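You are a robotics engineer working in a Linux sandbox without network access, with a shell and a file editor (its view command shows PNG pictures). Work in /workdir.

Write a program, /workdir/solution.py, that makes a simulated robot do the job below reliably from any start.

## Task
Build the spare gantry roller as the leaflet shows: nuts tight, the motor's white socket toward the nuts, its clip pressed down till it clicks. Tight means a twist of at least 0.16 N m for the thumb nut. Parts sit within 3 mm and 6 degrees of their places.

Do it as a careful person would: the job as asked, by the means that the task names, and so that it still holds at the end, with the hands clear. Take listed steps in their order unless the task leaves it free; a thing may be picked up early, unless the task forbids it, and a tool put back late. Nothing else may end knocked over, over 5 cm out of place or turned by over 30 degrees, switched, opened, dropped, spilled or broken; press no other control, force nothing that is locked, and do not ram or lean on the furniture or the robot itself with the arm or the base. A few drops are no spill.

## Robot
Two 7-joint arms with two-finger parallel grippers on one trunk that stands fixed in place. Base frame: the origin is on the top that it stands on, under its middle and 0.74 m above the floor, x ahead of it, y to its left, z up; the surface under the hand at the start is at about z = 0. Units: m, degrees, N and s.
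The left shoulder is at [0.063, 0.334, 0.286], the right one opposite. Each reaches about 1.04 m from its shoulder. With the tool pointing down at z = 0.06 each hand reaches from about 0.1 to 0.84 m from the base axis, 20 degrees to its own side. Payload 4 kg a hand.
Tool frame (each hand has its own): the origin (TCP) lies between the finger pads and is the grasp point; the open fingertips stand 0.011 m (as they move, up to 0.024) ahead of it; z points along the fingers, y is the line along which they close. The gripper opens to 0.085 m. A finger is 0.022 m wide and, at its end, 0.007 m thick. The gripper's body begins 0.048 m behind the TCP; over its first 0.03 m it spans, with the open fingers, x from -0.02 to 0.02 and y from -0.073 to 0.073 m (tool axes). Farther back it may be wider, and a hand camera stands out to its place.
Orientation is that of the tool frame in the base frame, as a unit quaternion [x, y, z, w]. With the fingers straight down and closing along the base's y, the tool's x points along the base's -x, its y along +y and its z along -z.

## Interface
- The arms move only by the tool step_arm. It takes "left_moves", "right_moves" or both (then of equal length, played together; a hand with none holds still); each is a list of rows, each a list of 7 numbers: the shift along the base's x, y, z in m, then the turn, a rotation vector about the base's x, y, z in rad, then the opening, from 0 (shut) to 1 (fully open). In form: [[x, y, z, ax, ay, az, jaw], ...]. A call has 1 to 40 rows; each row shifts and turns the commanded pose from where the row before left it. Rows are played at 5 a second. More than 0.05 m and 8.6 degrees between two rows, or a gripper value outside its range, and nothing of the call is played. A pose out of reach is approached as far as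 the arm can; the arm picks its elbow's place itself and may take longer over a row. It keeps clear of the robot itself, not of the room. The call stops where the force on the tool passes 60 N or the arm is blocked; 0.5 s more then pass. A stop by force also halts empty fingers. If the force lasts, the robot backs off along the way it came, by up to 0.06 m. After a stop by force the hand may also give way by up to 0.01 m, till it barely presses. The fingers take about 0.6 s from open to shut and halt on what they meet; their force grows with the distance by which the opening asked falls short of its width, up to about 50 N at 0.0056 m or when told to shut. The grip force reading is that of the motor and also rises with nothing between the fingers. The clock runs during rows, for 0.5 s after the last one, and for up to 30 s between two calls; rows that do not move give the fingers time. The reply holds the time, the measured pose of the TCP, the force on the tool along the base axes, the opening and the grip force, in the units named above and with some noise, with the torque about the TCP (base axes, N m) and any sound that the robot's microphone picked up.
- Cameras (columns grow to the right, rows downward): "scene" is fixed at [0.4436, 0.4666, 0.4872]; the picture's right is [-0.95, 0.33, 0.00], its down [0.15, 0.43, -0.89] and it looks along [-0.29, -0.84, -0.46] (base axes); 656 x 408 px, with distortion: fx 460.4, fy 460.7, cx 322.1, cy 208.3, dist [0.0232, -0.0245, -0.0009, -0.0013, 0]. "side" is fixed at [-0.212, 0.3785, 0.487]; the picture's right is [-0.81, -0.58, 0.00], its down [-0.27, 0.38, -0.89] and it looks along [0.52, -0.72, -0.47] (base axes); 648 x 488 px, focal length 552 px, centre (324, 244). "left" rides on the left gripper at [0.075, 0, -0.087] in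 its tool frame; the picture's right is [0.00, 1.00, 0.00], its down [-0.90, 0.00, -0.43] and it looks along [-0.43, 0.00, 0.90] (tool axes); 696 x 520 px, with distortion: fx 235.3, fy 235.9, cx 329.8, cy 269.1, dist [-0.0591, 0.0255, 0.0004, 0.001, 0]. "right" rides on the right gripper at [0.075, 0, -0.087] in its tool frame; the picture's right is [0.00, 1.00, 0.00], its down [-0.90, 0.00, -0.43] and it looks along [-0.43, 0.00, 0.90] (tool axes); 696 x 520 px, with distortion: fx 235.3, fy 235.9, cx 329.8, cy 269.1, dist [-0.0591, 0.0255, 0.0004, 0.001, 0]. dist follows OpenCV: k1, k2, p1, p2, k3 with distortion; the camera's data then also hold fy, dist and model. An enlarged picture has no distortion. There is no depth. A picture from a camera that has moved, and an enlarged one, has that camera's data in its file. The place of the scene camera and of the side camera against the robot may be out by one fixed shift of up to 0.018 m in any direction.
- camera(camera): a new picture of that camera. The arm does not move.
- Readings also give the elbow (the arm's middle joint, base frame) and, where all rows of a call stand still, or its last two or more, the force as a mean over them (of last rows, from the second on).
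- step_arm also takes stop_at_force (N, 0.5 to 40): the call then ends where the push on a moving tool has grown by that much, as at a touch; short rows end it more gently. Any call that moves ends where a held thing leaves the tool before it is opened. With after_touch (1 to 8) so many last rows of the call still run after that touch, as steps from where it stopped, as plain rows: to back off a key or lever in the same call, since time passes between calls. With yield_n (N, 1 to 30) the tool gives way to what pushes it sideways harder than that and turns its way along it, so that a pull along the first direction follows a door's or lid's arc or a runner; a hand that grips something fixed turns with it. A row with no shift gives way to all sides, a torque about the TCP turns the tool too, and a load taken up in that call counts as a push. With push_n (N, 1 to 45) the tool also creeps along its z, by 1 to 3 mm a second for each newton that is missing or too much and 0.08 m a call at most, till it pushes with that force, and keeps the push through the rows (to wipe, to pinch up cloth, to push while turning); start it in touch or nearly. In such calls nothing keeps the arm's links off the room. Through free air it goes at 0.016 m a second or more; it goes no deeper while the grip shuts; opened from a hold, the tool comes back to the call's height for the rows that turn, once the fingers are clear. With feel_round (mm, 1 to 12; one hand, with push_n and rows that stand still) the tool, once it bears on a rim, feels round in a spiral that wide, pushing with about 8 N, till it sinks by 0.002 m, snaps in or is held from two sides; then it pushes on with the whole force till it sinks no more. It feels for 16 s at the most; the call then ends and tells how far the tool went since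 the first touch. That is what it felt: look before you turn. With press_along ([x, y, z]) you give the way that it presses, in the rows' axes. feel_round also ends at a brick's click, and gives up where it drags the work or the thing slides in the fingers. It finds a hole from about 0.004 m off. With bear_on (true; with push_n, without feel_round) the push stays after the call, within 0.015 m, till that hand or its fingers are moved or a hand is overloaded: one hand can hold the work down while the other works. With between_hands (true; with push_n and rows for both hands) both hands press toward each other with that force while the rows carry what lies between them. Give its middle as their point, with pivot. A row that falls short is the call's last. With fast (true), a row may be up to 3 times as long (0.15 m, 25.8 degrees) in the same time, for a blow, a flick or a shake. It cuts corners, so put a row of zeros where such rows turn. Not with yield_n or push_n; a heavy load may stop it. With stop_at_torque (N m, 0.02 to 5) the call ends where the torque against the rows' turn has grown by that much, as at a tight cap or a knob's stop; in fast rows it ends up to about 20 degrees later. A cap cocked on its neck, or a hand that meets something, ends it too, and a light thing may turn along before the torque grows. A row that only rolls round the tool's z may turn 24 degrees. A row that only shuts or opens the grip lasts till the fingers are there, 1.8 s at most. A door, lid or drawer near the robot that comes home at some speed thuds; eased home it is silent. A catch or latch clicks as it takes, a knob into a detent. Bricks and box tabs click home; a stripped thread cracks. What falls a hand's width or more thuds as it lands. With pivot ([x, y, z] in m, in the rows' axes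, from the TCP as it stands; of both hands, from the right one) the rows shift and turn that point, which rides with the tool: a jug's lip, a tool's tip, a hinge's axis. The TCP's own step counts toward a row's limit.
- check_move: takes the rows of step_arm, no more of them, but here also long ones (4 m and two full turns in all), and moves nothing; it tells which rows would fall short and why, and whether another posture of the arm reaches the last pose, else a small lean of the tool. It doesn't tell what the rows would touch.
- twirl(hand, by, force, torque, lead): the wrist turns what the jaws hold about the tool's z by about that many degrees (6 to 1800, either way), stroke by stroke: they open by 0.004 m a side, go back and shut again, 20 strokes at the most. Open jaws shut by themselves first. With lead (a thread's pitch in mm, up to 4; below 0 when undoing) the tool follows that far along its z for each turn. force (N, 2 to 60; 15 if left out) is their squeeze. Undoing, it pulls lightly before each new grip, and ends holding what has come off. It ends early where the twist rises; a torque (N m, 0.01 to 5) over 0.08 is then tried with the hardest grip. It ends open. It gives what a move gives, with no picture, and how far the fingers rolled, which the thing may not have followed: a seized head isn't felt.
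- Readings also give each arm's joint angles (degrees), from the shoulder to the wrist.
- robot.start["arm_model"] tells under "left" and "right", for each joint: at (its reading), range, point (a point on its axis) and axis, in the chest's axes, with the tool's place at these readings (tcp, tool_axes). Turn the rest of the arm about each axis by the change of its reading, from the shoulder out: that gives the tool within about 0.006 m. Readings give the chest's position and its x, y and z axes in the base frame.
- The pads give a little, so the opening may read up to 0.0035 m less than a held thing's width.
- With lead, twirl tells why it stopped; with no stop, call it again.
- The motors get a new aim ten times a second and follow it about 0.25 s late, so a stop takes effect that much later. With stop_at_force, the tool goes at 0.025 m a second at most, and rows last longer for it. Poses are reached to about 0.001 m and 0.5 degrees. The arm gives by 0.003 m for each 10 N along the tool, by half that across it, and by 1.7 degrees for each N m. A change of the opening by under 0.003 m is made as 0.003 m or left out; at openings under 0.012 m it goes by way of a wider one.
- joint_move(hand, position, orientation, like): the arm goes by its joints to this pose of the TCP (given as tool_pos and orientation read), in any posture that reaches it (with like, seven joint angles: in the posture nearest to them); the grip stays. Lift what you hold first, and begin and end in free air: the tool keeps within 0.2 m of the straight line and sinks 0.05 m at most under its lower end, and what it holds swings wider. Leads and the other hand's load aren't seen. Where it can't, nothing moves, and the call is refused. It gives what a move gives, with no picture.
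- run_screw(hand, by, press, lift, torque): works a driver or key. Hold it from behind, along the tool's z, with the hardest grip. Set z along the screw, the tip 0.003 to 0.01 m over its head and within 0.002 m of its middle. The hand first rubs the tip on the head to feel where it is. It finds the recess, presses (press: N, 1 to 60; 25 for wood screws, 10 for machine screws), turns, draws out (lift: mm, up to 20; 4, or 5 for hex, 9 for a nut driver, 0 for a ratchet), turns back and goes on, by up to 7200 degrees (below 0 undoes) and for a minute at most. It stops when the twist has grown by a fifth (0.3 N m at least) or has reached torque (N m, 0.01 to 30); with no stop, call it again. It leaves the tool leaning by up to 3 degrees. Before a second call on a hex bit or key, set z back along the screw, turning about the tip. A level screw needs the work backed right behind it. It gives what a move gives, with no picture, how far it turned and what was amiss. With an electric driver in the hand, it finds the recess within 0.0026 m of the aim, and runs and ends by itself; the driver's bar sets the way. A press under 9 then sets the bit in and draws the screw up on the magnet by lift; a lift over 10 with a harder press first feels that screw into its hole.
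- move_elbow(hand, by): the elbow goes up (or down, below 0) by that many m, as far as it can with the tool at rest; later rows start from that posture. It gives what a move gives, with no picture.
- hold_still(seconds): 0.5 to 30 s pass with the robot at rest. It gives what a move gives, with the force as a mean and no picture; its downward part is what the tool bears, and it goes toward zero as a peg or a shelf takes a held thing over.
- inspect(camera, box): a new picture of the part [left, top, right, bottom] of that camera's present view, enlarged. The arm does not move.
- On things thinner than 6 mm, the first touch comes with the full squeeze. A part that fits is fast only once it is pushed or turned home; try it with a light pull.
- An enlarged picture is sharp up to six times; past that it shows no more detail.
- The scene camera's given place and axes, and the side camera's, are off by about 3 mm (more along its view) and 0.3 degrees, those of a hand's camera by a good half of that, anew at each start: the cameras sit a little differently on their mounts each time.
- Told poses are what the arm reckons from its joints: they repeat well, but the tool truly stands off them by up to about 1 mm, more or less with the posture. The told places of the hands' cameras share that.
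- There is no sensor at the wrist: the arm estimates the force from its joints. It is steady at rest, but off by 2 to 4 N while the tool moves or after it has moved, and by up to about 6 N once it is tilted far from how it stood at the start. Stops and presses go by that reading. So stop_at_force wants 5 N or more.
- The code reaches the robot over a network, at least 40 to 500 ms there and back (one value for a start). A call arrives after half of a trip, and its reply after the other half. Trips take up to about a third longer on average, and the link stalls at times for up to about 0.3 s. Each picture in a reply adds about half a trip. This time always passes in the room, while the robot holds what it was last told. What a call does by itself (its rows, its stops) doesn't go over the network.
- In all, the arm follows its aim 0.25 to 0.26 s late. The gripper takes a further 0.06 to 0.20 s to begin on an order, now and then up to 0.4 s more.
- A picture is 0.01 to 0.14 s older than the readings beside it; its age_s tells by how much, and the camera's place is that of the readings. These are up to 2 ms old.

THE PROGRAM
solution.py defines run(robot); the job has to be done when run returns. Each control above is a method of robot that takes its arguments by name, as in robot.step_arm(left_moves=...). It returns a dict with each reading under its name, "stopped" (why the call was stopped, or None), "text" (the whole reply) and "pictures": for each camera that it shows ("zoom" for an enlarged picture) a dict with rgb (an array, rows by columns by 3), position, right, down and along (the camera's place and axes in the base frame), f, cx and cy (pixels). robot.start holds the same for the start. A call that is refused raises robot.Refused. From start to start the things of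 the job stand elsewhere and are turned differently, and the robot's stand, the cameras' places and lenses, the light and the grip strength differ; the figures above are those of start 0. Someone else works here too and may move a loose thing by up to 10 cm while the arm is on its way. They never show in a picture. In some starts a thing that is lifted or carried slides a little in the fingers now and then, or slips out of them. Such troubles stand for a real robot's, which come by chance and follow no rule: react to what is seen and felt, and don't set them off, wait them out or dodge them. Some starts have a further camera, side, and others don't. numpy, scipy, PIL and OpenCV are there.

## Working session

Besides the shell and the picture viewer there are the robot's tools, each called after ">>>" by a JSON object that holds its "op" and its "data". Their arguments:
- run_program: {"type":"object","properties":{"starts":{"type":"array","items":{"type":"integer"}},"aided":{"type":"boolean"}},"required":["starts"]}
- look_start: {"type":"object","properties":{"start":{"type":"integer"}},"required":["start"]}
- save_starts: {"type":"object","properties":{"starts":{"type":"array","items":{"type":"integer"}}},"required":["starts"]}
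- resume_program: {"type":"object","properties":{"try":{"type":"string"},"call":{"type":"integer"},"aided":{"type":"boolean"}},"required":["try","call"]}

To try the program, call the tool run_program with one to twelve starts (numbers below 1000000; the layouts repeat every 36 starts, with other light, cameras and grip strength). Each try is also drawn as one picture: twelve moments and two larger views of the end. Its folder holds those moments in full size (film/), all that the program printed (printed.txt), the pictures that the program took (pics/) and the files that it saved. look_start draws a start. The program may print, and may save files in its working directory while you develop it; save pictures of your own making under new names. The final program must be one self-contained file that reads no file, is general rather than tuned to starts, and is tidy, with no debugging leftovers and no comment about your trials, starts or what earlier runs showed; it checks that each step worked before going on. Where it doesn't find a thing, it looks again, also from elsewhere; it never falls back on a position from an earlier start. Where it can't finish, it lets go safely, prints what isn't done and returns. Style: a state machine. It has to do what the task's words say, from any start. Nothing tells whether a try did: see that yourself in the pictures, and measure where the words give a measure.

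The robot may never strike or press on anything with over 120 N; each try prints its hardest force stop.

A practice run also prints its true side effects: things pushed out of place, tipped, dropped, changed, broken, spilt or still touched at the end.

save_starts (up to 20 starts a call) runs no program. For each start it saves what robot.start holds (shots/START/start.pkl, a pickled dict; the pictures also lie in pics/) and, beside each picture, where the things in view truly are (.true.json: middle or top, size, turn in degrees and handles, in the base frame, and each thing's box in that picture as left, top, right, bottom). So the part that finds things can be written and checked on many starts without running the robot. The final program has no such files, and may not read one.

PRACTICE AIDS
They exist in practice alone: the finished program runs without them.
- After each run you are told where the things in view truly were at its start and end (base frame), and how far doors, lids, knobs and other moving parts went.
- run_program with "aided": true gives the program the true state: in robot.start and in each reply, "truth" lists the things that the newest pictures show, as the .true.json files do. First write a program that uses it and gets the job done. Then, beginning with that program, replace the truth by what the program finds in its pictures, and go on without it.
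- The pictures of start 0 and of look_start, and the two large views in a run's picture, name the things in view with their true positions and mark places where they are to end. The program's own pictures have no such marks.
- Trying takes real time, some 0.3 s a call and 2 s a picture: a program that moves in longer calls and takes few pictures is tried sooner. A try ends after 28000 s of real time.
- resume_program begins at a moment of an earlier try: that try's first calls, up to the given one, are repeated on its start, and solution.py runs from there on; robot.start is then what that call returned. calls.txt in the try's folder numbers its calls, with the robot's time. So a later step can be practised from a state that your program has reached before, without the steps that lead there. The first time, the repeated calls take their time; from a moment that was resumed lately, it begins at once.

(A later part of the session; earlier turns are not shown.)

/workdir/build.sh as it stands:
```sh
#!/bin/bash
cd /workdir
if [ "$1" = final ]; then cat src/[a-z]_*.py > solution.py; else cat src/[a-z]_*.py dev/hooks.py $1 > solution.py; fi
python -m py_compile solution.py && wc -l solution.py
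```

```bash
cd /workdir && cat src/c_vision.py src/f_bench.py
```

```text
# ---------------------------------------------------------------- seeing

def sample(image, pixels):
    """The image at an array of (column, row) places, which count from the picture's corner."""
    flat = (pixels.reshape(-1, 2) - 0.5).astype(np.float32)
    padded = np.pad(flat, ((0, -len(flat) % 512), (0, 0))).reshape(-1, 512, 2)
    values = cv2.remap(image, padded, None, cv2.INTER_LINEAR, borderMode=cv2.BORDER_REPLICATE)
    return values.reshape(-1, *image.shape[2:])[:len(flat)].reshape(*pixels.shape[:-1], *image.shape[2:])


def tints(rgb):
    """Warmth, greenness and brightness, all as logarithms."""
    red, green, blue = np.moveaxis(np.log(np.asarray(rgb, np.float32) + 6), -1, 0)
    return np.stack([red - blue, 2 * green - red - blue, (red + green + blue) / 3], -1)


def bench_tint(rgb):
    """The commonest brown of a picture that shows much of the bench."""
    values = tints(cv2.GaussianBlur(rgb, (0, 0), 1.5)[::3, ::3]).reshape(-1, 3)
    brown = values[(values[:, 0] > 0.33) & (values[:, 0] < 1.0) & (values[:, 2] > 3.6)]
    return np.median(brown if len(brown) > 100 else values, axis=0)


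def likeness(tint):
    """How well each tint, taken relative to the bench's, matches each of the named colours."""
    def over(value, limit, width):
        return np.clip(0.5 + (value - limit) / width, 0, 1)

    warm, green, level = np.moveaxis(tint, -1, 0)
    neutral = over(warm, -0.88, 0.15) * over(-warm, 0.28, 0.15)
    return np.stack([
        neutral * over(level, -0.45, 0.4),
        over(-warm, 0.82, 0.2) * over(level, -1.1, 0.4),
        over(warm, 0.25, 0.2),
        np.maximum(over(-level, 0.8, 0.4), neutral * over(-level, -0.1, 0.4)),
        over(warm, -0.4, 0.15) * over(-warm, 0.05, 0.1) * over(level, 0.1, 0.3),
        over(-abs(warm), -0.21, 0.1) * over(-abs(green), -0.17, 0.1) * over(level, -1.3, 0.4),
    ], -1).astype(np.float32)


class View:
    """One picture, with its camera's pose corrected by the mount's calibration."""

    def __init__(self, picture, mount=np.eye(4), bench=None, blockers=()):
        self.rgb = picture["rgb"]
        axes = np.array([picture[name] for name in ("right", "down", "along")]).T
        self.told = frame(Rotation.from_matrix(axes).as_matrix(), picture["position"])
        self.focal = np.array([picture["f"], picture.get("fy", picture["f"])])
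        self.centre = np.array([picture["cx"], picture["cy"]])
        self.lens = np.array(picture.get("dist", np.zeros(5)), float)
        self.size = np.array(self.rgb.shape[1::-1])
        self.bench = bench_tint(self.rgb) if bench is None else bench
        self.blockers = list(blockers)
        self._tones = {}
        self.remount(mount)

    def remount(self, mount):
        self.pose = self.told @ mount
        self.eye = self.pose[:3, 3]

    def project(self, points):
        local = (points - self.eye) @ self.pose[:3, :3]
        flat = local[..., :2] / np.maximum(local[..., 2:], 1e-4)
        if self.lens.any():
            k1, k2, p1, p2, k3 = self.lens
            square = np.minimum((flat ** 2).sum(-1, keepdims=True), 4)
            radial = 1 + square * (k1 + square * (k2 + square * k3))
            skew = 2 * np.clip(flat @ (p2, p1), -0.1, 0.1)[..., None]
            flat = flat * (radial + skew) + square * (p2, p1)
        return flat * self.focal + self.centre

    def inside(self, pixels, margin=2):
        return ((pixels > margin) & (pixels < self.size - margin)).all(-1)

    def pixel_size(self, point):
        return max((point - self.eye) @ self.pose[:3, 2], 0.02) / self.focal[0]

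    def tone(self, blur):
        """The picture's square root, blurred by about so many pixels, and its slope noise."""
        level = int(np.clip(round(2 * np.log2(blur)), -1, 8))
        if level not in self._tones:
            image = cv2.GaussianBlur(np.sqrt(self.rgb.astype(np.float32)), (0, 0), 2 ** (level / 2))
            noise = np.median(norm(image[::4, 2::4] - image[::4, :-2:4])) / 2
            self._tones[level] = image, noise + 0.02 / 2 ** (level / 2)
        return self._tones[level]

    def colours_at(self, pixels, blur):
        return likeness(tints(sample(self.tone(blur)[0], pixels) ** 2) - self.bench)

    def match(self, points, tangents, reach):
        """Looks across each edge sample for the picture's edge: place, normal and trust."""
        pixels = self.project(points)
        along = unit(self.project(points + 1e-4 * tangents) - pixels)
        across = along[:, ::-1] * (1, -1)
        reach = max(reach / self.pixel_size(points.mean(0)), 1.2)
        stride = max(0.5, reach / 6)
        image, noise = self.tone(1.5 * stride)
        offsets = np.arange(-11, 12) * stride
        lanes = np.array([-2, 0, 2]) * stride
        strips = sample(image, pixels[:, None, None] + offsets[:, None] * across[:, None, None]
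                        + lanes[:, None, None] * along[:, None, None])
        profile = strips.mean(1)
        slope = norm(profile[:, 2:] - profile[:, :-2]) / (2 * stride)
        askew = norm(strips[:, 2] - strips[:, 0])[:, 2:-2] / (4 * stride)
        before, peak, after = slope[:, :-2], slope[:, 1:-1], slope[:, 2:]
        trust = peak ** 2 / (peak ** 2 + 6 * askew ** 2 + (3 * noise) ** 2) * (peak >= before) * (peak > after)
        merit = trust * peak ** 0.4 * np.exp(-0.5 * (offsets[2:-2] / reach) ** 2)
        best = np.arange(len(points)), merit.argmax(1)
        bend = np.minimum(before[best] - 2 * peak[best] + after[best], -1e-9)
        offset = offsets[2:-2][best[1]] + stride * np.clip((before[best] - after[best]) / (2 * bend), -0.5, 0.5)
        return pixels + offset[:, None] * across, across, trust[best]

    def chart(self, xs, ys, height, blockers):
        """The picture laid flat on a level plane, as layers of edge direction and of colour."""
        grain = xs[1] - xs[0]
        points = np.stack(np.broadcast_arrays(xs[:, None], ys[None, :], height), -1)
        pixels = self.project(points)
        seen = self.inside(pixels)
        if not seen.any():
            return None
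        blur = 0.55 * grain / self.pixel_size(points[seen].mean(0))
        image = sample(self.tone(blur)[0], pixels)
        seen[seen] = ~hidden(points[seen], self.eye, blockers)
        slope_x, slope_y = np.gradient(image, axis=(0, 1))
        xx, yy, xy = (cv2.GaussianBlur((a * b).sum(-1), (0, 0), 0.7)
                      for a, b in ((slope_x, slope_x), (slope_y, slope_y), (slope_x, slope_y)))
        strength = xx + yy + 0.3 ** 2
        colours = np.moveaxis(likeness(tints(image ** 2) - self.bench), -1, 0)
        return np.concatenate([[(yy - xx) / strength, -2 * xy / strength], colours]) * seen


def search(views, shape, poses, reach, grain, blockers=(), count=1):
    """Slides the shape over level planes, in each of the poses, by up to reach in x and y.

    Returns the best few (score, pose) pairs that lie apart from each other.
    """
    middle = poses[0][:3, 3]
    body = np.vstack([solid.corners for solid in shape.solids])
    height = np.percentile(carry(poses[0], shape.rims[:, :3])[:, 2], 75)
    spans = np.ceil(np.broadcast_to(reach, 2) / grain).astype(int)
    rim = int((1.3 * norm(body).max() + max(norm(pose[:2, 3] - middle[:2]) for pose in poses)) / grain) + 2
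    xs, ys = (centre + np.arange(-span - rim, span + rim + 1) * grain for centre, span in zip(middle, spans))
    rows, columns = 2 * spans + 1
    scores = np.zeros((len(poses), rows, columns), np.float32)
    for view in views:
        layers = view.chart(xs, ys, height, [*view.blockers, *blockers])
        if layers is None:
            continue

        def cells(points):
            flat = view.eye + (points - view.eye) * ((height - view.eye[2]) / (points[:, 2:] - view.eye[2]))
            return (flat[:, :2] - middle[:2]) / grain + rim

        for pose, score in zip(poses, scores):
            points, tangents, weights = shape.edges(pose, view.eye)
            thin = slice(None, None, max(1, len(points) // 90))
            points, tangents, weights = carry(pose, points[thin]), tangents[thin] @ pose[:3, :3].T, weights[thin]
            places = cells(points)
            along = cells(points + 1e-4 * tangents) - places
            angles = 2 * np.arctan2(along[:, 1], along[:, 0])
            spots, colours = shape.colours(pose, view.eye)
            weights = 0.65 * weights / max(weights.sum(), 1)
            terms = [*zip(itertools.repeat(0), places, weights * np.cos(angles)),
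                     *zip(itertools.repeat(1), places, weights * np.sin(angles)),
                     *zip(2 + colours, cells(carry(pose, spots)), itertools.repeat(0.35 / max(len(spots), 1)))]
            for layer, (row, column), weight in terms:
                row, column = int(round(row)), int(round(column))
                if 0 <= row <= 2 * rim and 0 <= column <= 2 * rim:
                    score += np.float32(weight) * layers[layer, row:row + rows, column:column + columns]
    best, which = scores.max(0) / len(views), scores.argmax(0)
    apart = int(0.5 * norm(body).max() / grain) + 1
    found = []
    for _ in range(count):
        row, column = np.unravel_index(best.argmax(), best.shape)
        offset = (np.array([row, column]) - spans) * grain
        found.append((float(best[row, column]), shift(*offset) @ poses[which[row, column]]))
        best[max(row - apart, 0):row + apart + 1, max(column - apart, 0):column + apart + 1] = -1
    return found


@dataclass
class Fit:
    pose: np.ndarray
    support: float = 0.0    # share of the expected edges that the pictures show
    colour: float = 0.0     # share of the patches that have the expected colour
    seen: float = 0.0       # share of the thing's edges that lie in plain view

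    @property
    def score(self):
        return self.support * (0.4 + 0.6 * self.colour) * min(1.0, 0.4 + self.seen)


def leeway(sideways, vertical, tilt, yaw):
    """How far a fit may be expected to move a pose, from millimetres and degrees."""
    return np.array([sideways * MM, sideways * MM, vertical * MM, tilt * DEG, tilt * DEG, yaw * DEG])


def fit(views, shape, guess, slack, reaches, blockers=()):
    """Pulls the shape's edges onto the pictures' edges, within ever smaller reaches (mm)."""
    pose, matches, seen = guess, [], 0.0
    for reach in np.array(reaches) * MM:
        matches, seen = [], 0.0
        for view in views:
            points, tangents, weights = shape.edges(pose, view.eye)
            world = carry(pose, points)
            keep = view.inside(view.project(world), 4)
            keep &= ~hidden(world, view.eye, [*view.blockers, *blockers], -0.3 * MM)
            if keep.sum() >= 8:
                seen = max(seen, weights[keep].sum() / weights.sum())
                matches.append((view, points[keep], weights[keep],
                                *view.match(world[keep], tangents[keep] @ pose[:3, :3].T, reach)))
        for _ in range(3):
            stiffness = np.diag(slack ** -2.0)
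            pull = stiffness @ step_between(pose, guess)
            for view, points, weights, places, across, trust in matches:
                world = carry(pose, points)
                pixels = view.project(world)
                size = view.pixel_size(pose[:3, 3])
                gaps = ((places - pixels) * across).sum(1) * size
                slopes = ((view.project(world + 1e-5 * np.eye(3)[:, None]) - pixels) * across).sum(2).T * size / 1e-5
                slopes = np.c_[slopes, np.cross(world - pose[:3, 3], slopes)]
                spread = max(reach / 3, size / 2)
                firmness = weights * trust / (spread ** 2 + gaps ** 2) * min(1, 60 / len(points))
                stiffness += slopes.T @ (slopes * firmness[:, None])
                pull += slopes.T @ (firmness * gaps)
            pose = nudged(pose, np.linalg.solve(stiffness, pull))
    if not matches:
        return Fit(guess)
    shown, expected, colours = 0.0, 0.0, []
    for view, points, weights, places, across, trust in matches:
        size = view.pixel_size(pose[:3, 3])
        gaps = ((places - view.project(carry(pose, points))) * across).sum(1) * size
        shown += (weights * trust * np.exp(-0.5 * (gaps / np.hypot(0.25 * MM, 0.6 * size)) ** 2)).sum()
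        expected += weights.sum()
        spots, wanted = shape.colours(pose, view.eye, [*view.blockers, *blockers])
        pixels = view.project(carry(pose, spots))
        keep = view.inside(pixels)
        if keep.any():
            colours += list(view.colours_at(pixels[keep], 0.5 * MM / size)[np.arange(keep.sum()), wanted[keep]])
    return Fit(pose, shown / expected, np.mean(colours) if colours else 0.5, seen)


# ---------------------------------------------------------------- finding things on the bench

STOCK = {PLATE: 1, MOTOR: 1, CLIP: 1, WHEEL: 3, NUT: 3, IDLER: 2, SPACER: 6}
ROUND = (WHEEL, NUT, IDLER, SPACER)
WORK_AREA = np.array([(-0.34, -0.6), (0.38, 0.54)])     # in the jig's frame
ON_SIDE = turn("y", -90)
ON_HEAD = turn("x", 180)
RESTS = {
    PLATE: [shift(z=8.8 * MM)],
    MOTOR: [shift(z=28 * MM), shift(z=20.9 * MM) @ ON_SIDE @ turn("z", 180)],
    CLIP: [shift(z=9.9 * MM) @ ON_SIDE],
    WHEEL: [shift(z=7 * MM)],
    NUT: [shift(z=9 * MM)],
    IDLER: [shift(z=6 * MM)],
    SPACER: [shift(z=5 * MM)],
}
FALLEN = {
    PLATE: [],
    MOTOR: [shift(z=20.9 * MM) @ ON_SIDE @ turn("z", roll) for roll in (90, -90)] + [shift(z=48 * MM) @ ON_HEAD],
    CLIP: [np.eye(4)],
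    WHEEL: [shift(z=16.9 * MM) @ ON_SIDE],
    NUT: [shift(z=13.6 * MM) @ ON_SIDE, shift(z=9 * MM) @ ON_HEAD],
    IDLER: [shift(z=9 * MM) @ ON_SIDE],
    SPACER: [shift(z=8 * MM) @ ON_SIDE],
}


def grid(low, high, spacing):
    xs, ys = (np.arange(a, b, spacing) for a, b in zip(low, high))
    return np.stack(np.broadcast_arrays(xs[:, None], ys[None, :], 0.0), -1)


def sees(view, points, blockers=()):
    result = view.inside(view.project(points)) & ((points - view.eye) @ view.pose[:3, 2] > 0)
    result[result] = ~hidden(points[result], view.eye, [*view.blockers, *blockers])
    return result


def overlooks(view, points, blockers=()):
    """Which points the view sees steeply enough for parts to be recognised there."""
    return (norm((points - view.eye)[:, :2]) < 0.8 * view.eye[2]) & sees(view, points, blockers)


def bench_shows(view, points, blockers=()):
    """For each point: whether the view sees it, and whether bare bench shows behind it."""
    seen = sees(view, points, blockers)
    return seen, seen & (view.colours_at(view.project(points), 1)[..., TABLE] > 0.5)


def learn_bench(view, jig):
    """Takes the bench's tint from the stretch on either side of the jig."""
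    cells = carry(jig, grid((-0.25, -0.5), (0.15, 0.5), 0.01)).reshape(-1, 3)
    cells = cells[sees(view, cells, JIG.placed(jig)[:1])]
    if len(cells) > 200:
        view.bench = np.median(tints(sample(view.tone(1)[0], view.project(cells)) ** 2), axis=0)


def find_jig(views):
    poses = [shift(0.35) @ turn("z", yaw) for yaw in range(-30, 31, 6)]
    fits = [fit([view], JIG, pose, leeway(10, 0.1, 0.1, 5), (8, 5, 3, 2))
            for _, pose in search(views, JIG, poses, (0.3, 0.7), 4 * MM, count=2) for view in views]
    best = max(fits, key=lambda found: found.score)
    return best.pose if best.score > 0.45 else None


def find_leaflet(views, jig):
    """The leaflet's solid; if it does not show, one that covers all the space beyond the jig."""
    poses = [jig @ shift(0.22) @ turn("z", yaw) for yaw in range(-16, 17, 2)]
    score, pose = search(views, LEAFLET, poses, (0.12, 0.2), 4 * MM)[0]
    if score * len(views) < 0.6:
        return box(140, 460, -320, 320, 0, 290).moved(jig)
    return LEAFLET.placed(fit(views, LEAFLET, pose, leeway(4, 0.1, 0.1, 2), (6, 4, 3)).pose)[0]


def find_walls(views, jig):
    """Walls stand where the bench is seen to end, beyond the jig and to its right."""
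    cells = grid((-0.3, -1.0), (0.9, 0.6), 0.006)
    bare = np.any([bench_shows(view, carry(jig, cells))[1] for view in views], axis=0)
    pieces, _ = ndimage.label(ndimage.binary_opening(bare, iterations=3))
    bench = cells[(pieces > 0) & (np.bincount(pieces.ravel())[pieces] > 250)] / MM
    far, right = bench[:, 0].max(initial=300), bench[:, 1].min(initial=-300)
    return [box(far, far + 500, -2000, 2000, 0, 2000).moved(jig), box(-1500, 1500, right - 500, right, 0, 2000).moved(jig)]


def map_clutter(views, room):
    """Points that fill whatever stands on the bench besides the known things."""
    cells = carry(room.jig, grid(*(WORK_AREA + [(0, 0), (0, 0.1)]), 0.004))
    small = room.small_things()
    known = room.tall_things() + small

    def carve(points):
        seen, bare = np.any([bench_shows(view, points, known) for view in views], axis=0)
        return seen, ~bare

    def before_known_thing(view, points):
        behind = view.eye + (points - view.eye) * view.eye[2] / (view.eye[2] - points[:, 2:])
        return sees(view, points, known) & hidden(behind, view.eye, small, 2 * MM)

    seen, covered = carve(cells + (0, 0, 0.002))
    loose = distance_to(known + room.walls, cells.reshape(-1, 3) + (0, 0, 0.002), 0.01).reshape(seen.shape) > 0.003
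    loose &= cells[..., 0] > -0.03
    footprint = ndimage.binary_opening(seen & covered & loose, np.ones((2, 2)))
    footprint = ndimage.binary_dilation(footprint, iterations=4, mask=covered & loose)
    column, points = cells[footprint], []
    for height in np.arange(0.002, 0.06, 0.005):
        column = column[carve(column + (0, 0, height))[1]]
        if height > 0.015:
            column = column[~np.any([before_known_thing(view, column + (0, 0, height)) for view in views], axis=0)]
        if not len(column):
            break
        points.append(column + (0, 0, height))
    return cKDTree(np.vstack(points)) if points else None


def is_upright(pose):
    return abs(pose[2, 2]) > 0.8


def headings(shape, pose, step):
    """The turns about the vertical, so many degrees apart, that make a part look different."""
    if shape in ROUND and is_upright(pose):
        return np.arange(0, 36 if shape is NUT else 1, step)
    return np.arange(0, 360 if shape in (PLATE, MOTOR, CLIP, NUT) else 180, step)


def best_of(fits):
    return max(fits, key=lambda found: found.score)


def loose_fit(view, shape, pose, blockers, lifts, leans):
    """The best fit from starts at other heights along the line of sight, and at other leans."""
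    sight = (pose[:3, 3] - view.eye) / (pose[2, 3] - view.eye[2])
    starts = [nudged(pose, np.r_[lift * MM * sight, lean * DEG, 0]) for lift in lifts for lean in leans]
    reaches = np.array([2, 1.3, 0.8, 0.5]) * shape.pitch
    best = best_of(fit([view], shape, start, leeway(8, 8, 8, 8), reaches, blockers) for start in starts)
    return fit([view], shape, best.pose, leeway(5, 5, 5, 5), (1.5, 1, 0.7), blockers)


def pin_down(view, shape, guess, reach, blockers=()):
    """The best fit of a part that lies within reach of the guess, about as the guess has it."""
    grain = max(shape.pitch * MM / 3, view.pixel_size(guess[:3, 3]))
    if shape in ROUND and is_upright(guess):
        yaws = headings(shape, guess, 6)
    else:
        quarters = (0, 90, 180, 270) if shape is MOTOR and is_upright(guess) else (0,)
        yaws = [quarter + yaw for quarter in quarters for yaw in (-6, -3, 0, 3, 6)]
    poses = [nudged(guess, np.array([0, 0, 0, 0, 0, yaw * DEG])) for yaw in yaws]
    pose = search([view], shape, poses, reach, grain, blockers)[0][1]
    if shape is PLATE:
        return loose_fit(view, shape, pose, blockers, (0, 11), np.vstack([(0, 0), circle(10, count=5)]))
    return fit([view], shape, pose, leeway(3, 0.3, 0.3, 6), np.array([2, 1.2, 0.7]) * grain / MM, blockers)


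def recognise(view, shapes, room, fallen=False, level=0.0):
    """The parts of these shapes that the view shows lying loose: on the bench, or at a level on the jig."""
    cells = carry(room.jig, grid((-0.09, -0.09), (0.1, 0.1), 0.02) if level else grid(*WORK_AREA, 0.02)).reshape(-1, 3)
    cells = cells[sees(view, cells + (0, 0, level))] + (0, 0, level)
    if not len(cells):
        return []
    middle, reach = (cells.min(0) + cells.max(0)) / 2, np.ptp(cells[:, :2], axis=0) / 2 + 0.01
    blockers = room.seated_things()
    barred = room.tall_things() + room.walls + JIG.placed(room.jig) + blockers
    parts = []
    for shape in shapes:
        for rest in RESTS[shape] + FALLEN[shape] * fallen:
            poses = [shift(*middle) @ turn("z", yaw) @ rest for yaw in headings(shape, rest, 12)]
            grain = (1 if shape in ROUND else 2) * MM
            for score, pose in search([view], shape, poses, reach, grain, blockers, STOCK[shape] + 2):
                if score > 0.3 and distance_to(barred, pose[None, :3, 3], 0.01)[0] > 0:
                    found = pin_down(view, shape, pose, 4 * grain, blockers)
                    if found.score > 0.4:
                        parts = merged(parts, Part(shape, found.pose, found.score))
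        if shape not in (IDLER, SPACER):
            blockers = blockers + [solid for part in parts if part.shape is shape for solid in part.solids()]
    return parts


def overlap(part, other):
    middles = [np.mean([solid.middle for solid in each.solids()], axis=0) for each in (part, other)]
    reach = max(min(solid.radius for solid in each.shape.solids[:1]) for each in (part, other))
    return norm((middles[0] - middles[1])[:2]) < min(0.9 * reach, 0.03)


def merged(parts, new):
    """The list with the new sighting added, unless a better one stands in the same place."""
    rivals = [part for part in parts if overlap(part, new)]
    if any(part.seated or part.score >= new.score for part in rivals):
        return parts
    return [part for part in parts if part not in rivals] + [new]
```

```bash
cd /workdir && ./build.sh && ls runs
```

```text
2142 solution.py
003_start7
004_start7
005_start7
006_start15
007_start15
008_start15
009_start15
010_start15
011_start3
011_start5
```

>>> {"op": "run_program", "data": {"starts": [3]}}

```text
start 3: the program ran to its end; ended at 511 s after 212 calls; force stops 0; side effects: none; picture: runs/012_start3/film.png
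truly, at the start (base frame, m): spacer middle [0.462, 0.136, 0.005], turned -115.0 degrees; spacer middle [0.427, 0.062, 0.005], turned -155.0 degrees; grooved wheel middle [0.222, 0.114, 0.007], turned 111.0 degrees; spacer middle [0.046, 0.132, 0.005], turned 176.0 degrees; spacer middle [0.059, 0.258, 0.005], turned 132.0 degrees; grooved wheel middle [0.309, 0.229, 0.007], turned 157.0 degrees; spacer middle [0.178, -0.1, 0.005], turned -132.0 degrees; spacer middle [0.248, 0.166, 0.005], turned -14.0 degrees; grooved wheel middle [0.334, 0.352, 0.007], turned 64.0 degrees; belt idler middle [0.425, 0.201, 0.006], turned -166.0 degrees; belt idler middle [0.079, 0.055, 0.006], turned -67.0 degrees; motor plate middle [0.375, -0.2, 0.019], turned 14.0 degrees; stepper motor middle [0.245, -0.52, 0.038], turned -109.0 degrees; thumb nut middle [0.518, -0.405, 0.009], turned -84.0 degrees; thumb nut middle [0.181, -0.291, 0.009], turned 17.0 degrees; thumb nut middle [0.266, -0.311, 0.009], turned -158.0 degrees
truly, at the end (base frame, m): spacer middle [0.462, 0.136, 0.005], turned -115.0 degrees; spacer middle [0.28, -0.072, 0.021], turned -170.0 degrees; grooved wheel middle [0.28, 0.012, 0.033], turned 112.0 degrees; spacer middle [0.046, 0.132, 0.005], turned 176.0 degrees; spacer middle [0.059, 0.258, 0.005], turned 132.0 degrees; grooved wheel middle [0.28, -0.072, 0.033], turned 110.0 degrees; spacer middle [0.28, 0.012, 0.021], turned -166.0 degrees; spacer middle [0.229, -0.03, 0.021], turned -23.0 degrees; grooved wheel middle [0.422, 0.251, 0.007], turned 91.0 degrees; belt idler middle [0.306, -0.016, 0.037], turned 158.0 degrees; belt idler middle [0.306, -0.044, 0.037], turned -34.0 degrees; motor plate middle [0.375, -0.2, 0.019], turned 14.0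 degrees; stepper motor middle [0.245, -0.52, 0.038], turned -109.0 degrees; thumb nut middle [0.518, -0.405, 0.009], turned -84.0 degrees; thumb nut middle [0.181, -0.291, 0.009], turned 17.0 degrees; thumb nut middle [0.266, -0.311, 0.009], turned -158.0 degrees
pick: the fingers did not get the idler
insert: the right arm was stopped: stopped in row 3 (right hand): it sank and bears again, or is held from two sides; the commanded pose is now the measured one
insert: the right arm was stopped: stopped in row 3 (right hand): it sank and bears again, or is held from two sides; the commanded pose is now the measured one
insert: the right arm was stopped: stopped in row 3 (right hand): it sank and bears again, or is held from two sides; the commanded pose is now the measured one
insert: the right arm was stopped: stopped in row 3 (right hand): it sank and bears again, or is held from two sides; the commanded pose is now the measured one
insert: the right arm was stopped: stopped in row 3 (right hand): it sank and bears again, or is held from two sides; the commanded pose is now the measured one
insert: the right arm was stopped: stopped in row 3 (right hand): it sank and bears again, or is held from two sides; the commanded pose is now the measured one
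insert: the right arm was stopped: stopped in row 3 (right hand): it sank and bears again, or is held from two sides; the commanded pose is now the measured one
insert: the right arm was stopped: stopped in row 3 (right hand): it sank and bears again, or is held from two sides; the commanded pose is now the measured one
insert: the right arm was stopped: stopped in row 3 (right hand): it sank and bears again, or is held from two sides; the commanded pose is now the measured one
insert: the right arm fell short
Not done: wheel, spacer, spacer, spacer, plate, nut, nut, nut, motor, clip
```

```bash
cd /workdir && grep -v '^#.*\(inspect\|camera\|hold_still\)' runs/012_start3/log.txt | cut -c1-260 | sed -n '1,400p' | grep -n 'plan\|TROUBLE\|held\|seat\|inserted\|REFUSED\|locate\|parts\|mount' | cut -c1-220
```

```text
6:mount [ 2.1 -0.9  4.4 -0.1 -0.2 -0.1] jig [282.0, -28.2, 0.0, 0.2, 0.1]
11:parts plate 376,-200,13/9 0.85; wheel 221,115,6/0 0.84; nut 182,-289,9/0 0.60; spacer 177,-98,5/0 0.68; clip 363,-509,10/90 0.85; nut 517,-401,9/0 0.64; motor 249,-518,28/0 0.69; nut 266,-309,9/0 0.66; wheel 310,230,6
13:plan idler [426.3, 202.8, 5.7, -0.3, 0.0] right pitch 0 cost 7.5 pick 0.5 place 3.9 [55. 57. -0. 53.  0. 70. 64.] [ 52.  28.  -0. 111.   0.  41.  69.] 
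17:locate idler [426.5, 201.9, 6.0, -0.3, 0.3] [ 0.2 -0.9  0.3 -0.2 -0.2  0. ] sup0.84 col1.00 seen1.00
23:TROUBLE in pick : the fingers did not get the idler
29:parts plate 376,-200,13/9 0.85; wheel 221,115,6/0 0.84; nut 182,-289,9/0 0.60; spacer 177,-98,5/0 0.68; clip 363,-509,10/90 0.85; nut 517,-401,9/0 0.64; motor 249,-518,28/0 0.69; nut 266,-309,9/0 0.66; wheel 310,230,6
31:plan idler [396.3, 138.0, 5.9, -0.4, 0.1] right pitch 0 cost 10.7 pick 2.1 place 3.9 [ 29.  60. -58.  73.  50.  73.  48.] [ 52.  28.  -0. 111.   0.  41.  54.] 
35:locate idler [398.4, 137.5, 6.1, -0.4, 0.4] [ 2.2 -0.5  0.2 -0.2 -0.3  0. ] sup0.84 col1.00 seen1.00
44:held idler [-0.   0.9  0.1 -0.2  0.1 -0. ] sup0.73 col0.99 seen0.84 loose sup0.74
45:seat [ 0.4 -0.2  0.1  0.2  0.   0. ] sup0.89 seen0.76
48:inserted [-0.  -0.6  0.5  0.1 -0.2  0. ] entry 18.7
53:on_seat idler True [ 0.9  0.1  0.1 -0.9 -0.3  0. ] [0.86 0.98 0.88]
55:plan idler [79.9, 54.7, 6.0, -0.5, 0.0] right pitch -30 cost 23.8 pick 3.9 place 6.1 [ 56.  58. -44.  77.  21.  83. -40.] [ 30.  58. -59.  89.  48.  94. -11.] 
58:locate idler [79.8, 53.8, 6.4, -0.5, 0.1] [-0.1 -0.9  0.4  0.   0.1 -0. ] sup0.80 col0.92 seen1.00
66:held idler [ 0.   0.9 -0.6  0.2  0.1 -0.1] sup0.75 col0.94 seen0.87 loose sup0.75
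67:seat [ 1.3 -2.5  0.8  0.1  0.  -0.2] sup0.82 seen0.81
70:inserted [-0.3  0.4  1.  -0.2  0.  -0. ] entry 18.0
75:on_seat idler True [ 1.4 -1.1  2.2 -0.4 -0.6 -0. ] [0.45 0.95 0.88]
77:plan spacer [177.8, -98.5, 5.1, 4.5, 0.0] right pitch -15 cost 16.6 pick 0.8 place 7.3 [ 55.  22.   6. 129. -19.  42. -28.] [ 48.  30.   3. 108. -22.  47. -60.] 
80:locate spacer [177.7, -98.8, 5.0, 4.5, 0.1] [-0.1 -0.3 -0.2  0.2 -0.1 -0. ] sup0.87 col0.78 seen1.00
88:held spacer [-1.8  0.9  0.3  0.3  0.4 -0.1] sup0.77 col0.59 seen0.86 loose sup0.76
89:seat [-1.3  0.   0.1  0.2 -0.1 -0. ] sup0.83 seen0.90
92:inserted [-0.2  0.4  1.4  0.   0.3  0. ] entry 49.6
97:on_seat spacer True [-0.2  0.6  1.   0.4 -0.5  0. ] [0.84 0.79 0.71]
99:plan spacer [428.2, 63.6, 4.8, 0.1, 0.0] right pitch 0 cost 14.0 pick 2.4 place 7.4 [  78.   55.   61.   85.  -50.   70. -115.] [  74.   24.   32.  123.  -20.   38. -148.] 
102:locate spacer [426.4, 65.1, 4.9, 0.1, 0.0] [-1.8  1.5  0.1 -0.  -0.   0. ] sup0.88 col0.92 seen1.00
110:held spacer [ 0.   0.9  0.4 -0.   0.2 -0. ] sup0.68 col0.27 seen0.87 loose sup0.69
111:seat [-1.1  0.7  0.1  0.1  0.   0. ] sup0.78 seen0.72
114:inserted [-0.3 -0.  -0.3  0.  -0.1 -0. ] entry 49.4
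119:on_seat spacer True [-1.   0.   0.5 -0.  -0.1 -0. ] [0.86 0.98 0.75]
121:plan spacer [249.0, 167.6, 4.7, 2.8, 0.1] right pitch 0 cost 13.5 pick 3.7 place 6.9 [  80.   42.   18.   86.  -15.   54. -145.] [  60.   22.   -0.  121.    0.   36. -150.] 
124:locate spacer [247.8, 168.7, 5.0, 2.8, 0.1] [-1.2  1.1  0.3 -0.  -0.  -0. ] sup0.89 col0.91 seen1.00
132:held spacer [-1.3  0.8  0.3  0.   0.2  0. ] sup0.74 col0.26 seen0.75 loose sup0.74
133:seat [-0.9 -0.2  0.6  0.3 -0.   0.1] sup0.67 seen0.67
136:inserted [-0.4  0.3 -0.3 -0.1 -0.1 -0.1] entry 49.0
141:on_seat spacer True [-0.2 -0.8  0.4 -0.  -0.3  0. ] [0.86 0.89 0.78]
143:plan wheel [221.4, 115.4, 6.9, -0.1, 0.0] right pitch 0 cost 5.4 pick 2.6 place 1.4 [  70.   36.   -0.   98.   -0.   46. -145.] [  57.   29.   -0.  110.    0.   41. -132.] 
147:locate wheel [221.5, 116.5, 6.9, -0.1, 0.0] [ 0.1  1.1 -0.  -0.  -0.  -0. ] sup0.71 col1.00 seen1.00
155:held wheel [-0.   0.8  0.8 -0.8  0.  -0. ] sup0.71 col0.75 seen0.97 loose sup0.72
156:seat [-0.6 -0.4 -0.1  0.2 -0.  -0. ] sup0.77 seen0.86
159:inserted [-0.7  0.2  0.5  0.2  0.2  0.1] entry 39.8
164:on_seat wheel True [-0.  -1.   1.2  0.8 -0.1 -0. ] [0.7  1.   0.85]
166:plan wheel [310.1, 230.7, 6.7, 2.4, 0.1] right pitch 0 cost 7.5 pick 1.5 place 1.4 [  48.   59.  -43.   63.   38.   71. -146.] [  49.   22.   -0.  122.    0.   36. -154.] 
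169:locate wheel [309.4, 230.9, 6.8, 2.4, 0.1] [-0.6  0.2  0.1  0.  -0.  -0. ] sup0.69 col1.00 seen1.00
177:held wheel [ 0.3  0.8  0.8 -0.1 -0.9  0. ] sup0.73 col1.00 seen0.97 loose sup0.76
178:seat [-0.6  0.   0.   0.1 -0.   0.1] sup0.69 seen0.64
181:inserted [-0.4  0.7  0.1  0.1  0.2 -0.1] entry 39.6
186:on_seat wheel True [-0.3 -0.8  1.7  1.3 -0.8 -0. ] [0.81 1.   0.86]
188:plan wheel [333.9, 354.3, 6.8, 1.3, 0.1] right pitch -15 cost 11.6 pick 0.1 place 1.2 [  65.   60.    0.   48.   -8.   59. -151.] [ 57.  21.  11. 128. -36.  33. -75.] 
191:locate wheel [333.4, 356.4, 6.9, 1.3, 0.2] [-0.6  2.1  0.2  0.1 -0.1  0. ] sup0.67 col1.00 seen1.00
199:held wheel [ 1.8  0.8  0.5 -0.2  0.3  0.1] sup0.74 col0.99 seen0.97 loose sup0.74
200:seat [-1.2  0.7  0.6  0.2  0.  -0.1] sup0.67 seen0.80
204:TROUBLE in insert : the right arm was stopped: stopped in row 3 (right hand): it sank and bears again, or is held from two sides; the commanded pose is now the measured one
207:plan wheel [333.4, 356.4, 6.9, 1.3, 0.2] right pitch -15 cost 4.2 pick 0.0 place 1.2 [ 56.  20.  10. 130. -37.  30. -76.] [ 50.  25.   4. 121. -25.  42. -56.] 
211:held wheel [-0.1  0.1 -0.1  0.3  0.2 -0.1] sup0.76 col0.95 seen0.97 loose sup0.75
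212:seat [-1.4  0.1  0.5  0.2 -0.1 -0. ] sup0.71 seen0.78
216:TROUBLE in insert : the right arm was stopped: stopped in row 3 (right hand): it sank and bears again, or is held from two sides; the commanded pose is now the measured one
219:plan wheel [333.4, 356.4, 6.9, 1.3, 0.2] right pitch -15 cost 4.1 pick 0.0 place 1.2 [ 51.  24.   4. 122. -27.  40. -55.] [ 51.  28.   2. 114. -16.  49. -38.] 
223:held wheel [-0.  -0.1  0.1  0.  -0.1 -0. ] sup0.74 col1.00 seen0.96 loose sup0.74
224:seat [-1.2 -0.6  0.   0.2 -0.1  0.1] sup0.79 seen0.69
228:TROUBLE in insert : the right arm was stopped: stopped in row 3 (right hand): it sank and bears again, or is held from two sides; the commanded pose is now the measured one
231:plan wheel [333.4, 356.4, 6.9, 1.3, 0.2] right pitch -15 cost 26.8 pick 0.0 place 0.1 [ 50.  27.  -1. 115. -15.  48. -39.] [ 54.  61.   0.  46. -16.  75. -80.] ASIDE [380.9, 252.2, 6.8, 150.0, 0.0]
235:held wheel [ 0.1  0.1 -0.2  0.1  0.1 -0. ] sup0.78 col1.00 seen0.97 loose sup0.78
238:inserted [-0.3  0.5  2.6 -0.2  0.1  0. ] entry 5.0
243:plan wheel [380.9, 252.2, 6.8, 150.0, 0.0] right pitch 0 cost 5.1 pick 0.3 place 1.4 [ 61.  60.  -0.  47.   0.  74. -76.] [ 60.  23.  -0. 121.   0.  36. -75.] 
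246:locate wheel [382.5, 252.3, 6.9, 150.0, 0.1] [ 1.6  0.1  0.2 -0.1 -0.   0. ] sup0.70 col1.00 seen1.00
254:held wheel [-0.3  0.9  0.8  0.3 -1.1 -0. ] sup0.72 col1.00 seen0.94 loose sup0.74
255:seat [-0.8 -0.2 -0.2  0.2 -0.1 -0. ] sup0.81 seen0.83
259:TROUBLE in insert : the right arm was stopped: stopped in row 3 (right hand): it sank and bears again, or is held from two sides; the commanded pose is now the measured one
262:plan wheel [382.5, 252.3, 6.9, 150.0, 0.1] right pitch 0 cost 2.4 pick 0.0 place 1.4 [ 63.  22.   2. 122.   1.  36. -77.] [  60.   23.   -0.  121.    0.   36. -105.] 
266:held wheel [-0.1 -0.   0.2  0.  -1.2 -0. ] sup0.75 col1.00 seen0.93 loose sup0.77
267:seat [-0.9 -0.3  0.3  0.2 -0.1 -0. ] sup0.78 seen0.80
271:TROUBLE in insert : the right arm was stopped: stopped in row 3 (right hand): it sank and bears again, or is held from two sides; the commanded pose is now the measured one
274:plan wheel [382.5, 252.3, 6.9, 150.0, 0.1] right pitch 0 cost 2.3 pick 0.0 place 1.4 [  66.   23.    3.  121.    2.   36. -109.] [  60.   23.   -0.  121.    0.   36. -135.] 
278:held wheel [-0.  -0.   0.  -0.1 -0.6 -0. ] sup0.73 col0.69 seen0.94 loose sup0.74
279:seat [-1.1  0.1  0.3  0.2 -0.1 -0. ] sup0.71 seen0.76
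283:TROUBLE in insert : the right arm was stopped: stopped in row 3 (right hand): it sank and bears again, or is held from two sides; the commanded pose is now the measured one
286:plan wheel [382.5, 252.3, 6.9, 150.0, 0.1] right pitch 0 cost 27.1 pick 0.0 place 1.9 [  65.   24.    4.  120.    1.   38. -137.] [  80.   56.   44.   68.  -38.   70. -141.] ASIDE [361.1, 192.1, 6.8, 75.0, 0.0]
291:held wheel [-0.   0.  -0.  -0.1 -0.1 -0. ] sup0.77 col1.00 seen0.93 loose sup0.77
294:inserted [-0.2  0.5  1.5  0.3 -0.  -0.1] entry 5.0
299:plan wheel [361.1, 192.1, 6.8, 75.0, 0.0] right pitch 0 cost 5.8 pick 1.9 place 1.4 [  80.   56.   44.   68.  -38.   70. -141.] [  60.   23.   -0.  121.    0.   36. -135.] 
302:locate wheel [361.4, 191.9, 6.8, 75.0, 0.1] [ 0.3 -0.2  0.   0.  -0.   0. ] sup0.67 col1.00 seen1.00
310:held wheel [ 0.2  0.8  0.8 -0.8 -0.1  0. ] sup0.69 col0.71 seen0.94 loose sup0.75
311:seat [-1.1  0.1  0.3  0.2 -0.1 -0. ] sup0.68 seen0.76
315:TROUBLE in insert : the right arm was stopped: stopped in row 3 (right hand): it sank and bears again, or is held from two sides; the commanded pose is now the measured one
318:plan wheel [361.4, 191.9, 6.8, 75.0, 0.1] right pitch 0 cost 2.5 pick 0.0 place 1.4 [  64.   22.    3.  123.   -1.   34. -135.] [  60.   23.   -0.  121.    0.   36. -105.] 
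322:held wheel [-0.2  0.   0.4 -0.2 -0.7  0. ] sup0.73 col1.00 seen0.93 loose sup0.77
323:seat [-1.  -0.5  0.3  0.2 -0.1 -0.1] sup0.71 seen0.81
327:TROUBLE in insert : the right arm was stopped: stopped in row 3 (right hand): it sank and bears again, or is held from two sides; the commanded pose is now the measured one
330:plan wheel [361.4, 191.9, 6.8, 75.0, 0.1] right pitch 0 cost 2.5 pick 0.0 place 1.4 [  62.   22.    1.  122.    2.   35. -108.] [ 60.  23.  -0. 121.   0.  36. -75.] 
334:held wheel [-0.   0.   0.   0.4 -1.   0. ] sup0.73 col1.00 seen0.94 loose sup0.75
335:seat [-0.6 -0.3  0.   0.2 -0.1 -0. ] sup0.70 seen0.83
339:TROUBLE in insert : the right arm was stopped: stopped in row 3 (right hand): it sank and bears again, or is held from two sides; the commanded pose is now the measured one
342:plan wheel [361.4, 191.9, 6.8, 75.0, 0.1] right pitch 0 cost 25.9 pick 0.0 place 0.1 [ 63.  22.   1. 123.   2.  34. -79.] [ 58.  64.  -0.  38.   0.  78. -73.] ASIDE [420.9, 252.3, 6.7, 165.0, 0.0]
346:held wheel [ 0.   0.  -0.1  0.2 -0.5  0. ] sup0.75 col1.00 seen0.94 loose sup0.76
349:TROUBLE in insert : the right arm fell short
352:plan wheel [361.4, 191.9, 6.8, 75.0, 0.1] right pitch 0 cost 21.6 pick 0.0 place 0.1 [ 60.  63.   3.  40.  -0.  76. -74.] [  58.   64.   -0.   38.    0.   78. -103.] ASIDE [420.9, 252.3, 6.7, 135.0, 0.0]
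356:held wheel [ 0.  -0.  -0.   0.2 -0.3  0. ] sup0.76 col0.98 seen0.93 loose sup0.75
359:inserted [-0.4  0.5  2.4  0.2 -0.1  0.1] entry 5.0
```

```bash
cd /workdir && grep -n '' runs/012_start3/log.txt | awk -F: '1' | grep -n 'plan wheel \[333.4' | head -2; awk '/^plan wheel \[309|^plan wheel \[310/{p=1} p{print; n++} n>75{exit}' runs/012_start3/log.txt | cut -c1-330
```

```text
259:259:plan wheel [333.4, 356.4, 6.9, 1.3, 0.2] right pitch -15 cost 4.2 pick 0.0 place 1.2 [ 56.  20.  10. 130. -37.  30. -76.] [ 50.  25.   4. 121. -25.  42. -56.] 
273:273:plan wheel [333.4, 356.4, 6.9, 1.3, 0.2] right pitch -15 cost 4.1 pick 0.0 place 1.2 [ 51.  24.   4. 122. -27.  40. -55.] [ 51.  28.   2. 114. -16.  49. -38.] 
plan wheel [310.1, 230.7, 6.7, 2.4, 0.1] right pitch 0 cost 7.5 pick 1.5 place 1.4 [  48.   59.  -43.   63.   38.   71. -146.] [  49.   22.   -0.  122.    0.   36. -154.] 
== approach
#112 t247.2 cpu0.5 joint_move right  -> [309.9 230.8  99.4] F[-1.7, -1.0, 1.6] gap45.5 gf0 q[  48   60  -45   62   40   72 -146] off2
#113 t247.2 cpu0.0 inspect right
locate wheel [309.4, 230.9, 6.8, 2.4, 0.1] [-0.6  0.2  0.1  0.  -0.  -0. ] sup0.69 col1.00 seen1.00
== pick
#114 t251.8 cpu0.0 step_arm right {'stop_at_force': 8} 17rows d[ -0.7   0.2 -74.9] jaw45.8 -> [309.3 230.8  25.9] F[-0.3, -2.0, 5.6] gap45.5 gf0 q[  48   65  -43   66   43   64 -149]
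#115 t253.3 cpu0.0 step_arm right  2rows d[0. 0. 0.] jaw0.0 -> [309.7 231.9  26.9] F[-1.6, 0.4, 5.1] gap34.0 gf37 q[  48   65  -43   66   43   64 -149]
#116 t255.6 cpu0.0 step_arm right  8rows d[-0.1 -0.  90. ] jaw0.0 -> [309.2 230.4 114.2] F[-0.1, 0.0, 0.5] gap34.0 gf37 q[  48   58  -45   62   39   73 -146]
== bring
#117 t259.3 cpu0.0 joint_move right  -> [281.7 -69.9 110.5] F[-1.5, 2.5, 1.5] gap34.0 gf37 q[  50   22    1  122   -1   36 -153] off1
== aim
#118 t259.3 cpu0.0 inspect right
held wheel [ 0.3  0.8  0.8 -0.1 -0.9  0. ] sup0.73 col1.00 seen0.97 loose sup0.76
#119 t259.3 cpu0.3 inspect right
seat [-0.6  0.   0.   0.1 -0.   0.1] sup0.69 seen0.64
== insert
#120 t264.7 cpu0.0 step_arm right {'stop_at_force': 6} 18rows d[  0.3   0.4 -59.8] jaw0.0 -> [282.  -69.   51.4] F[-1.6, -1.6, 2.6] gap34.0 gf37 q[  51   31    1  125   -1   25 -154]
inserted [-0.4  0.7  0.1  0.1  0.2 -0.1] entry 39.6
== release
#121 t266.2 cpu0.0 step_arm right  2rows d[0. 0. 0.] jaw45.8 -> [282.3 -69.2  50.1] F[-1.4, -0.1, 1.2] gap45.5 gf0 q[  51   31    1  125   -1   25 -154]
#122 t268.3 cpu0.0 step_arm right  6rows d[ 0.   0.  79.8] jaw45.8 -> [281.7 -69.8 129.9] F[-0.9, 0.8, -1.3] gap45.5 gf0 q[  52   20    2  120   -1   40 -153]
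== verify
#123 t268.3 cpu0.0 inspect right
on_seat wheel True [-0.3 -0.8  1.7  1.3 -0.8 -0. ] [0.81 1.   0.86]
== choose
plan wheel [333.9, 354.3, 6.8, 1.3, 0.1] right pitch -15 cost 11.6 pick 0.1 place 1.2 [  65.   60.    0.   48.   -8.   59. -151.] [ 57.  21.  11. 128. -36.  33. -75.] 
== approach
#124 t274.1 cpu1.2 joint_move right  -> [333.5 354.  101.6] F[-0.5, -1.1, 1.1] gap45.5 gf0 q[  65   60    0   48   -8   59 -150] off0
#125 t274.1 cpu0.0 inspect right
locate wheel [333.4, 356.4, 6.9, 1.3, 0.2] [-0.6  2.1  0.2  0.1 -0.1  0. ] sup0.67 col1.00 seen1.00
== pick
#126 t278.7 cpu0.0 step_arm right {'stop_at_force': 8} 17rows d[ -0.6   2.1 -74.8] jaw45.8 -> [333.4 356.4  27.8] F[-1.1, -2.8, 5.4] gap45.5 gf0 q[  66   65    0   50   -9   51 -149]
#127 t280.4 cpu0.0 step_arm right  2rows d[0. 0. 0.] jaw0.0 -> [333.  357.1  29.4] F[-1.6, -1.6, 5.8] gap34.0 gf37 q[  66   65    0   51   -9   51 -149]
#128 t282.6 cpu0.0 step_arm right  7rows d[-0.1 -0.1 90. ] jaw0.0 -> [333.5 355.5 115.3] F[0.8, 1.3, -1.0] gap34.0 gf37 q[  66   59    1   47   -9   61 -150]
== bring
#129 t287.3 cpu0.0 joint_move right  -> [230.7 -28.5 112.2] F[0.6, 1.6, 1.9] gap34.0 gf37 q[ 56  21  10 128 -35  32 -76] off1
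== aim
#130 t287.3 cpu0.0 inspect right
held wheel [ 1.8  0.8  0.5 -0.2  0.3  0.1] sup0.74 col0.99 seen0.97 loose sup0.74
#131 t287.3 cpu0.3 inspect right
seat [-1.2  0.7  0.6  0.2  0.  -0.1] sup0.67 seen0.80
== insert
#132 t290.9 cpu0.0 step_arm right {'stop_at_force': 6} 18rows d[ -1.3   2.4 -59.1] jaw0.0 -> [228.5 -26.   91.4] F[0.2, -1.0, 0.9] gap34.0 gf37 q[ 54  24   7 129 -39  28 -72] STOP:stopped in row 9 (r touch
#133 t303.1 cpu0.0 step_arm right {'push_n': 8, 'feel_round': 3, 'press_along': [0, 0, -1]} 3rows d[0. 0. 0.] jaw0.0 -> [226.8 -26.6  53.4] F[-0.1, 0.3, 2.1] gap34.0 gf37 q[ 47  30  -2 132 -50  17 -62] | the right tool went since the first touch: [-0.0014, -0.0003, 0.0002] STOP:stopped in row 3 (right hand): it sank and bears ag
TROUBLE in insert : the right arm was stopped: stopped in row 3 (right hand): it sank and bears again, or is held from two sides; the commanded pose is now the measured one
== recover
#134 t305.0 cpu0.0 step_arm right  6rows d[ 0.   0.  58.7] jaw0.0 -> [226.9 -26.9 112. ] F[0.3, -0.7, -1.0] gap34.0 gf37 q[ 56  20  10 130 -37  30 -76]
plan wheel [333.4, 356.4, 6.9, 1.3, 0.2] right pitch -15 cost 4.2 pick 0.0 place 1.2 [ 56.  20.  10. 130. -37.  30. -76.] [ 50.  25.   4. 121. -25.  42. -56.] 
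== bring
#135 t307.2 cpu0.3 joint_move right  -> [231.  -28.5 112.3] F[-0.2, 1.5, 0.8] gap34.0 gf37 q[ 51  24   5 121 -25  42 -56] off1
== aim
#136 t307.2 cpu0.0 inspect right
held wheel [-0.1  0.1 -0.1  0.3  0.2 -0.1] sup0.76 col0.95 seen0.97 loose sup0.75
#137 t307.2 cpu0.3 inspect right
seat [-1.4  0.1  0.5  0.2 -0.1 -0. ] sup0.71 seen0.78
== insert
#138 t310.5 cpu0.0 step_arm right {'stop_at_force': 6} 18rows d[ -2.2   1.6 -59.2] jaw0.0 -> [228.4 -27.1  92.7] F[-0.2, -0.5, 2.8] gap34.0 gf36 q[ 50  27   4 122 -28  38 -53] STOP:stopped in row 7 (r touch
#139 t318.4 cpu0.0 step_arm right {'push_n': 8, 'feel_round': 3, 'press_along': [0, 0, -1]} 3rows d[0. 0. 0.] jaw0.0 -> [226.5 -27.1  53.3] F[0.3, 0.0, 3.8] gap34.0 gf37 q[ 48  32   0 125 -32  29 -48] | the right tool went since the first touch: [-0.0022, -0.0001, -0.0394] STOP:stopped in row 3 (right hand): it sank and bears ag
TROUBLE in insert : the right arm was stopped: stopped in row 3 (right hand): it sank and bears again, or is held from two sides; the commanded pose is now the measured one
== recover
#140 t320.3 cpu0.0 step_arm right  6rows d[ 0.   0.  58.8] jaw0.0 -> [226.1 -27.6 111.9] F[-0.5, -2.1, -0.6] gap34.0 gf36 q[ 51  24   4 122 -27  40 -55]
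plan wheel [333.4, 356.4, 6.9, 1.3, 0.2] right pitch -15 cost 4.1 pick 0.0 place 1.2 [ 51.  24.   4. 122. -27.  40. -55.] [ 51.  28.   2. 114. -16.  49. -38.] 
== bring
#141 t322.4 cpu0.3 joint_move right  -> [230.7 -28.8 112.3] F[-2.3, 0.7, 2.4] gap34.0 gf37 q[ 50  28   0 114 -15  49 -39] off2
== aim
#142 t322.4 cpu0.0 inspect right
held wheel [-0.  -0.1  0.1  0.  -0.1 -0. ] sup0.74 col1.00 seen0.96 loose sup0.74
#143 t322.4 cpu0.3 inspect right
seat [-1.2 -0.6  0.   0.2 -0.1  0.1] sup0.79 seen0.69
== insert
#144 t325.7 cpu0.0 step_arm right {'stop_at_force': 6} 18rows d[ -2.7   0.2 -59.7] jaw0.0 -> [227.5 -28.1  92.7] F[-0.2, -1.0, 4.0] gap34.0 gf37 q[ 50  30  -1 115 -16  46 -38] STOP:stopped in row 8 (r touch
#145 t333.5 cpu0.0 step_arm right {'push_n': 8, 'feel_round': 3, 'press_along': [0, 0, -1]} 3rows d[0. 0. 0.] jaw0.0 -> [226.  -29.   53.3] F[-0.8, -1.7, 4.8] gap34.0 gf37 q[ 49  35  -2 117 -17  38 -36] | the right tool went since the first touch: [-0.0018, -0.001, -0.0394] STOP:stopped in row 3 (right hand): it sank and bears a
TROUBLE in insert : the right arm was stopped: stopped in row 3 (right hand): it sank and bears again, or is held from two sides; the commanded pose is now the measured one
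== recover
#146 t335.4 cpu0.0 step_arm right  6rows d[ 0.   0.  58.8] jaw0.0 -> [226.  -29.2 112.3] F[0.1, -1.6, 0.8] gap34.0 gf37 q[ 50  27  -1 115 -15  48 -39]
```

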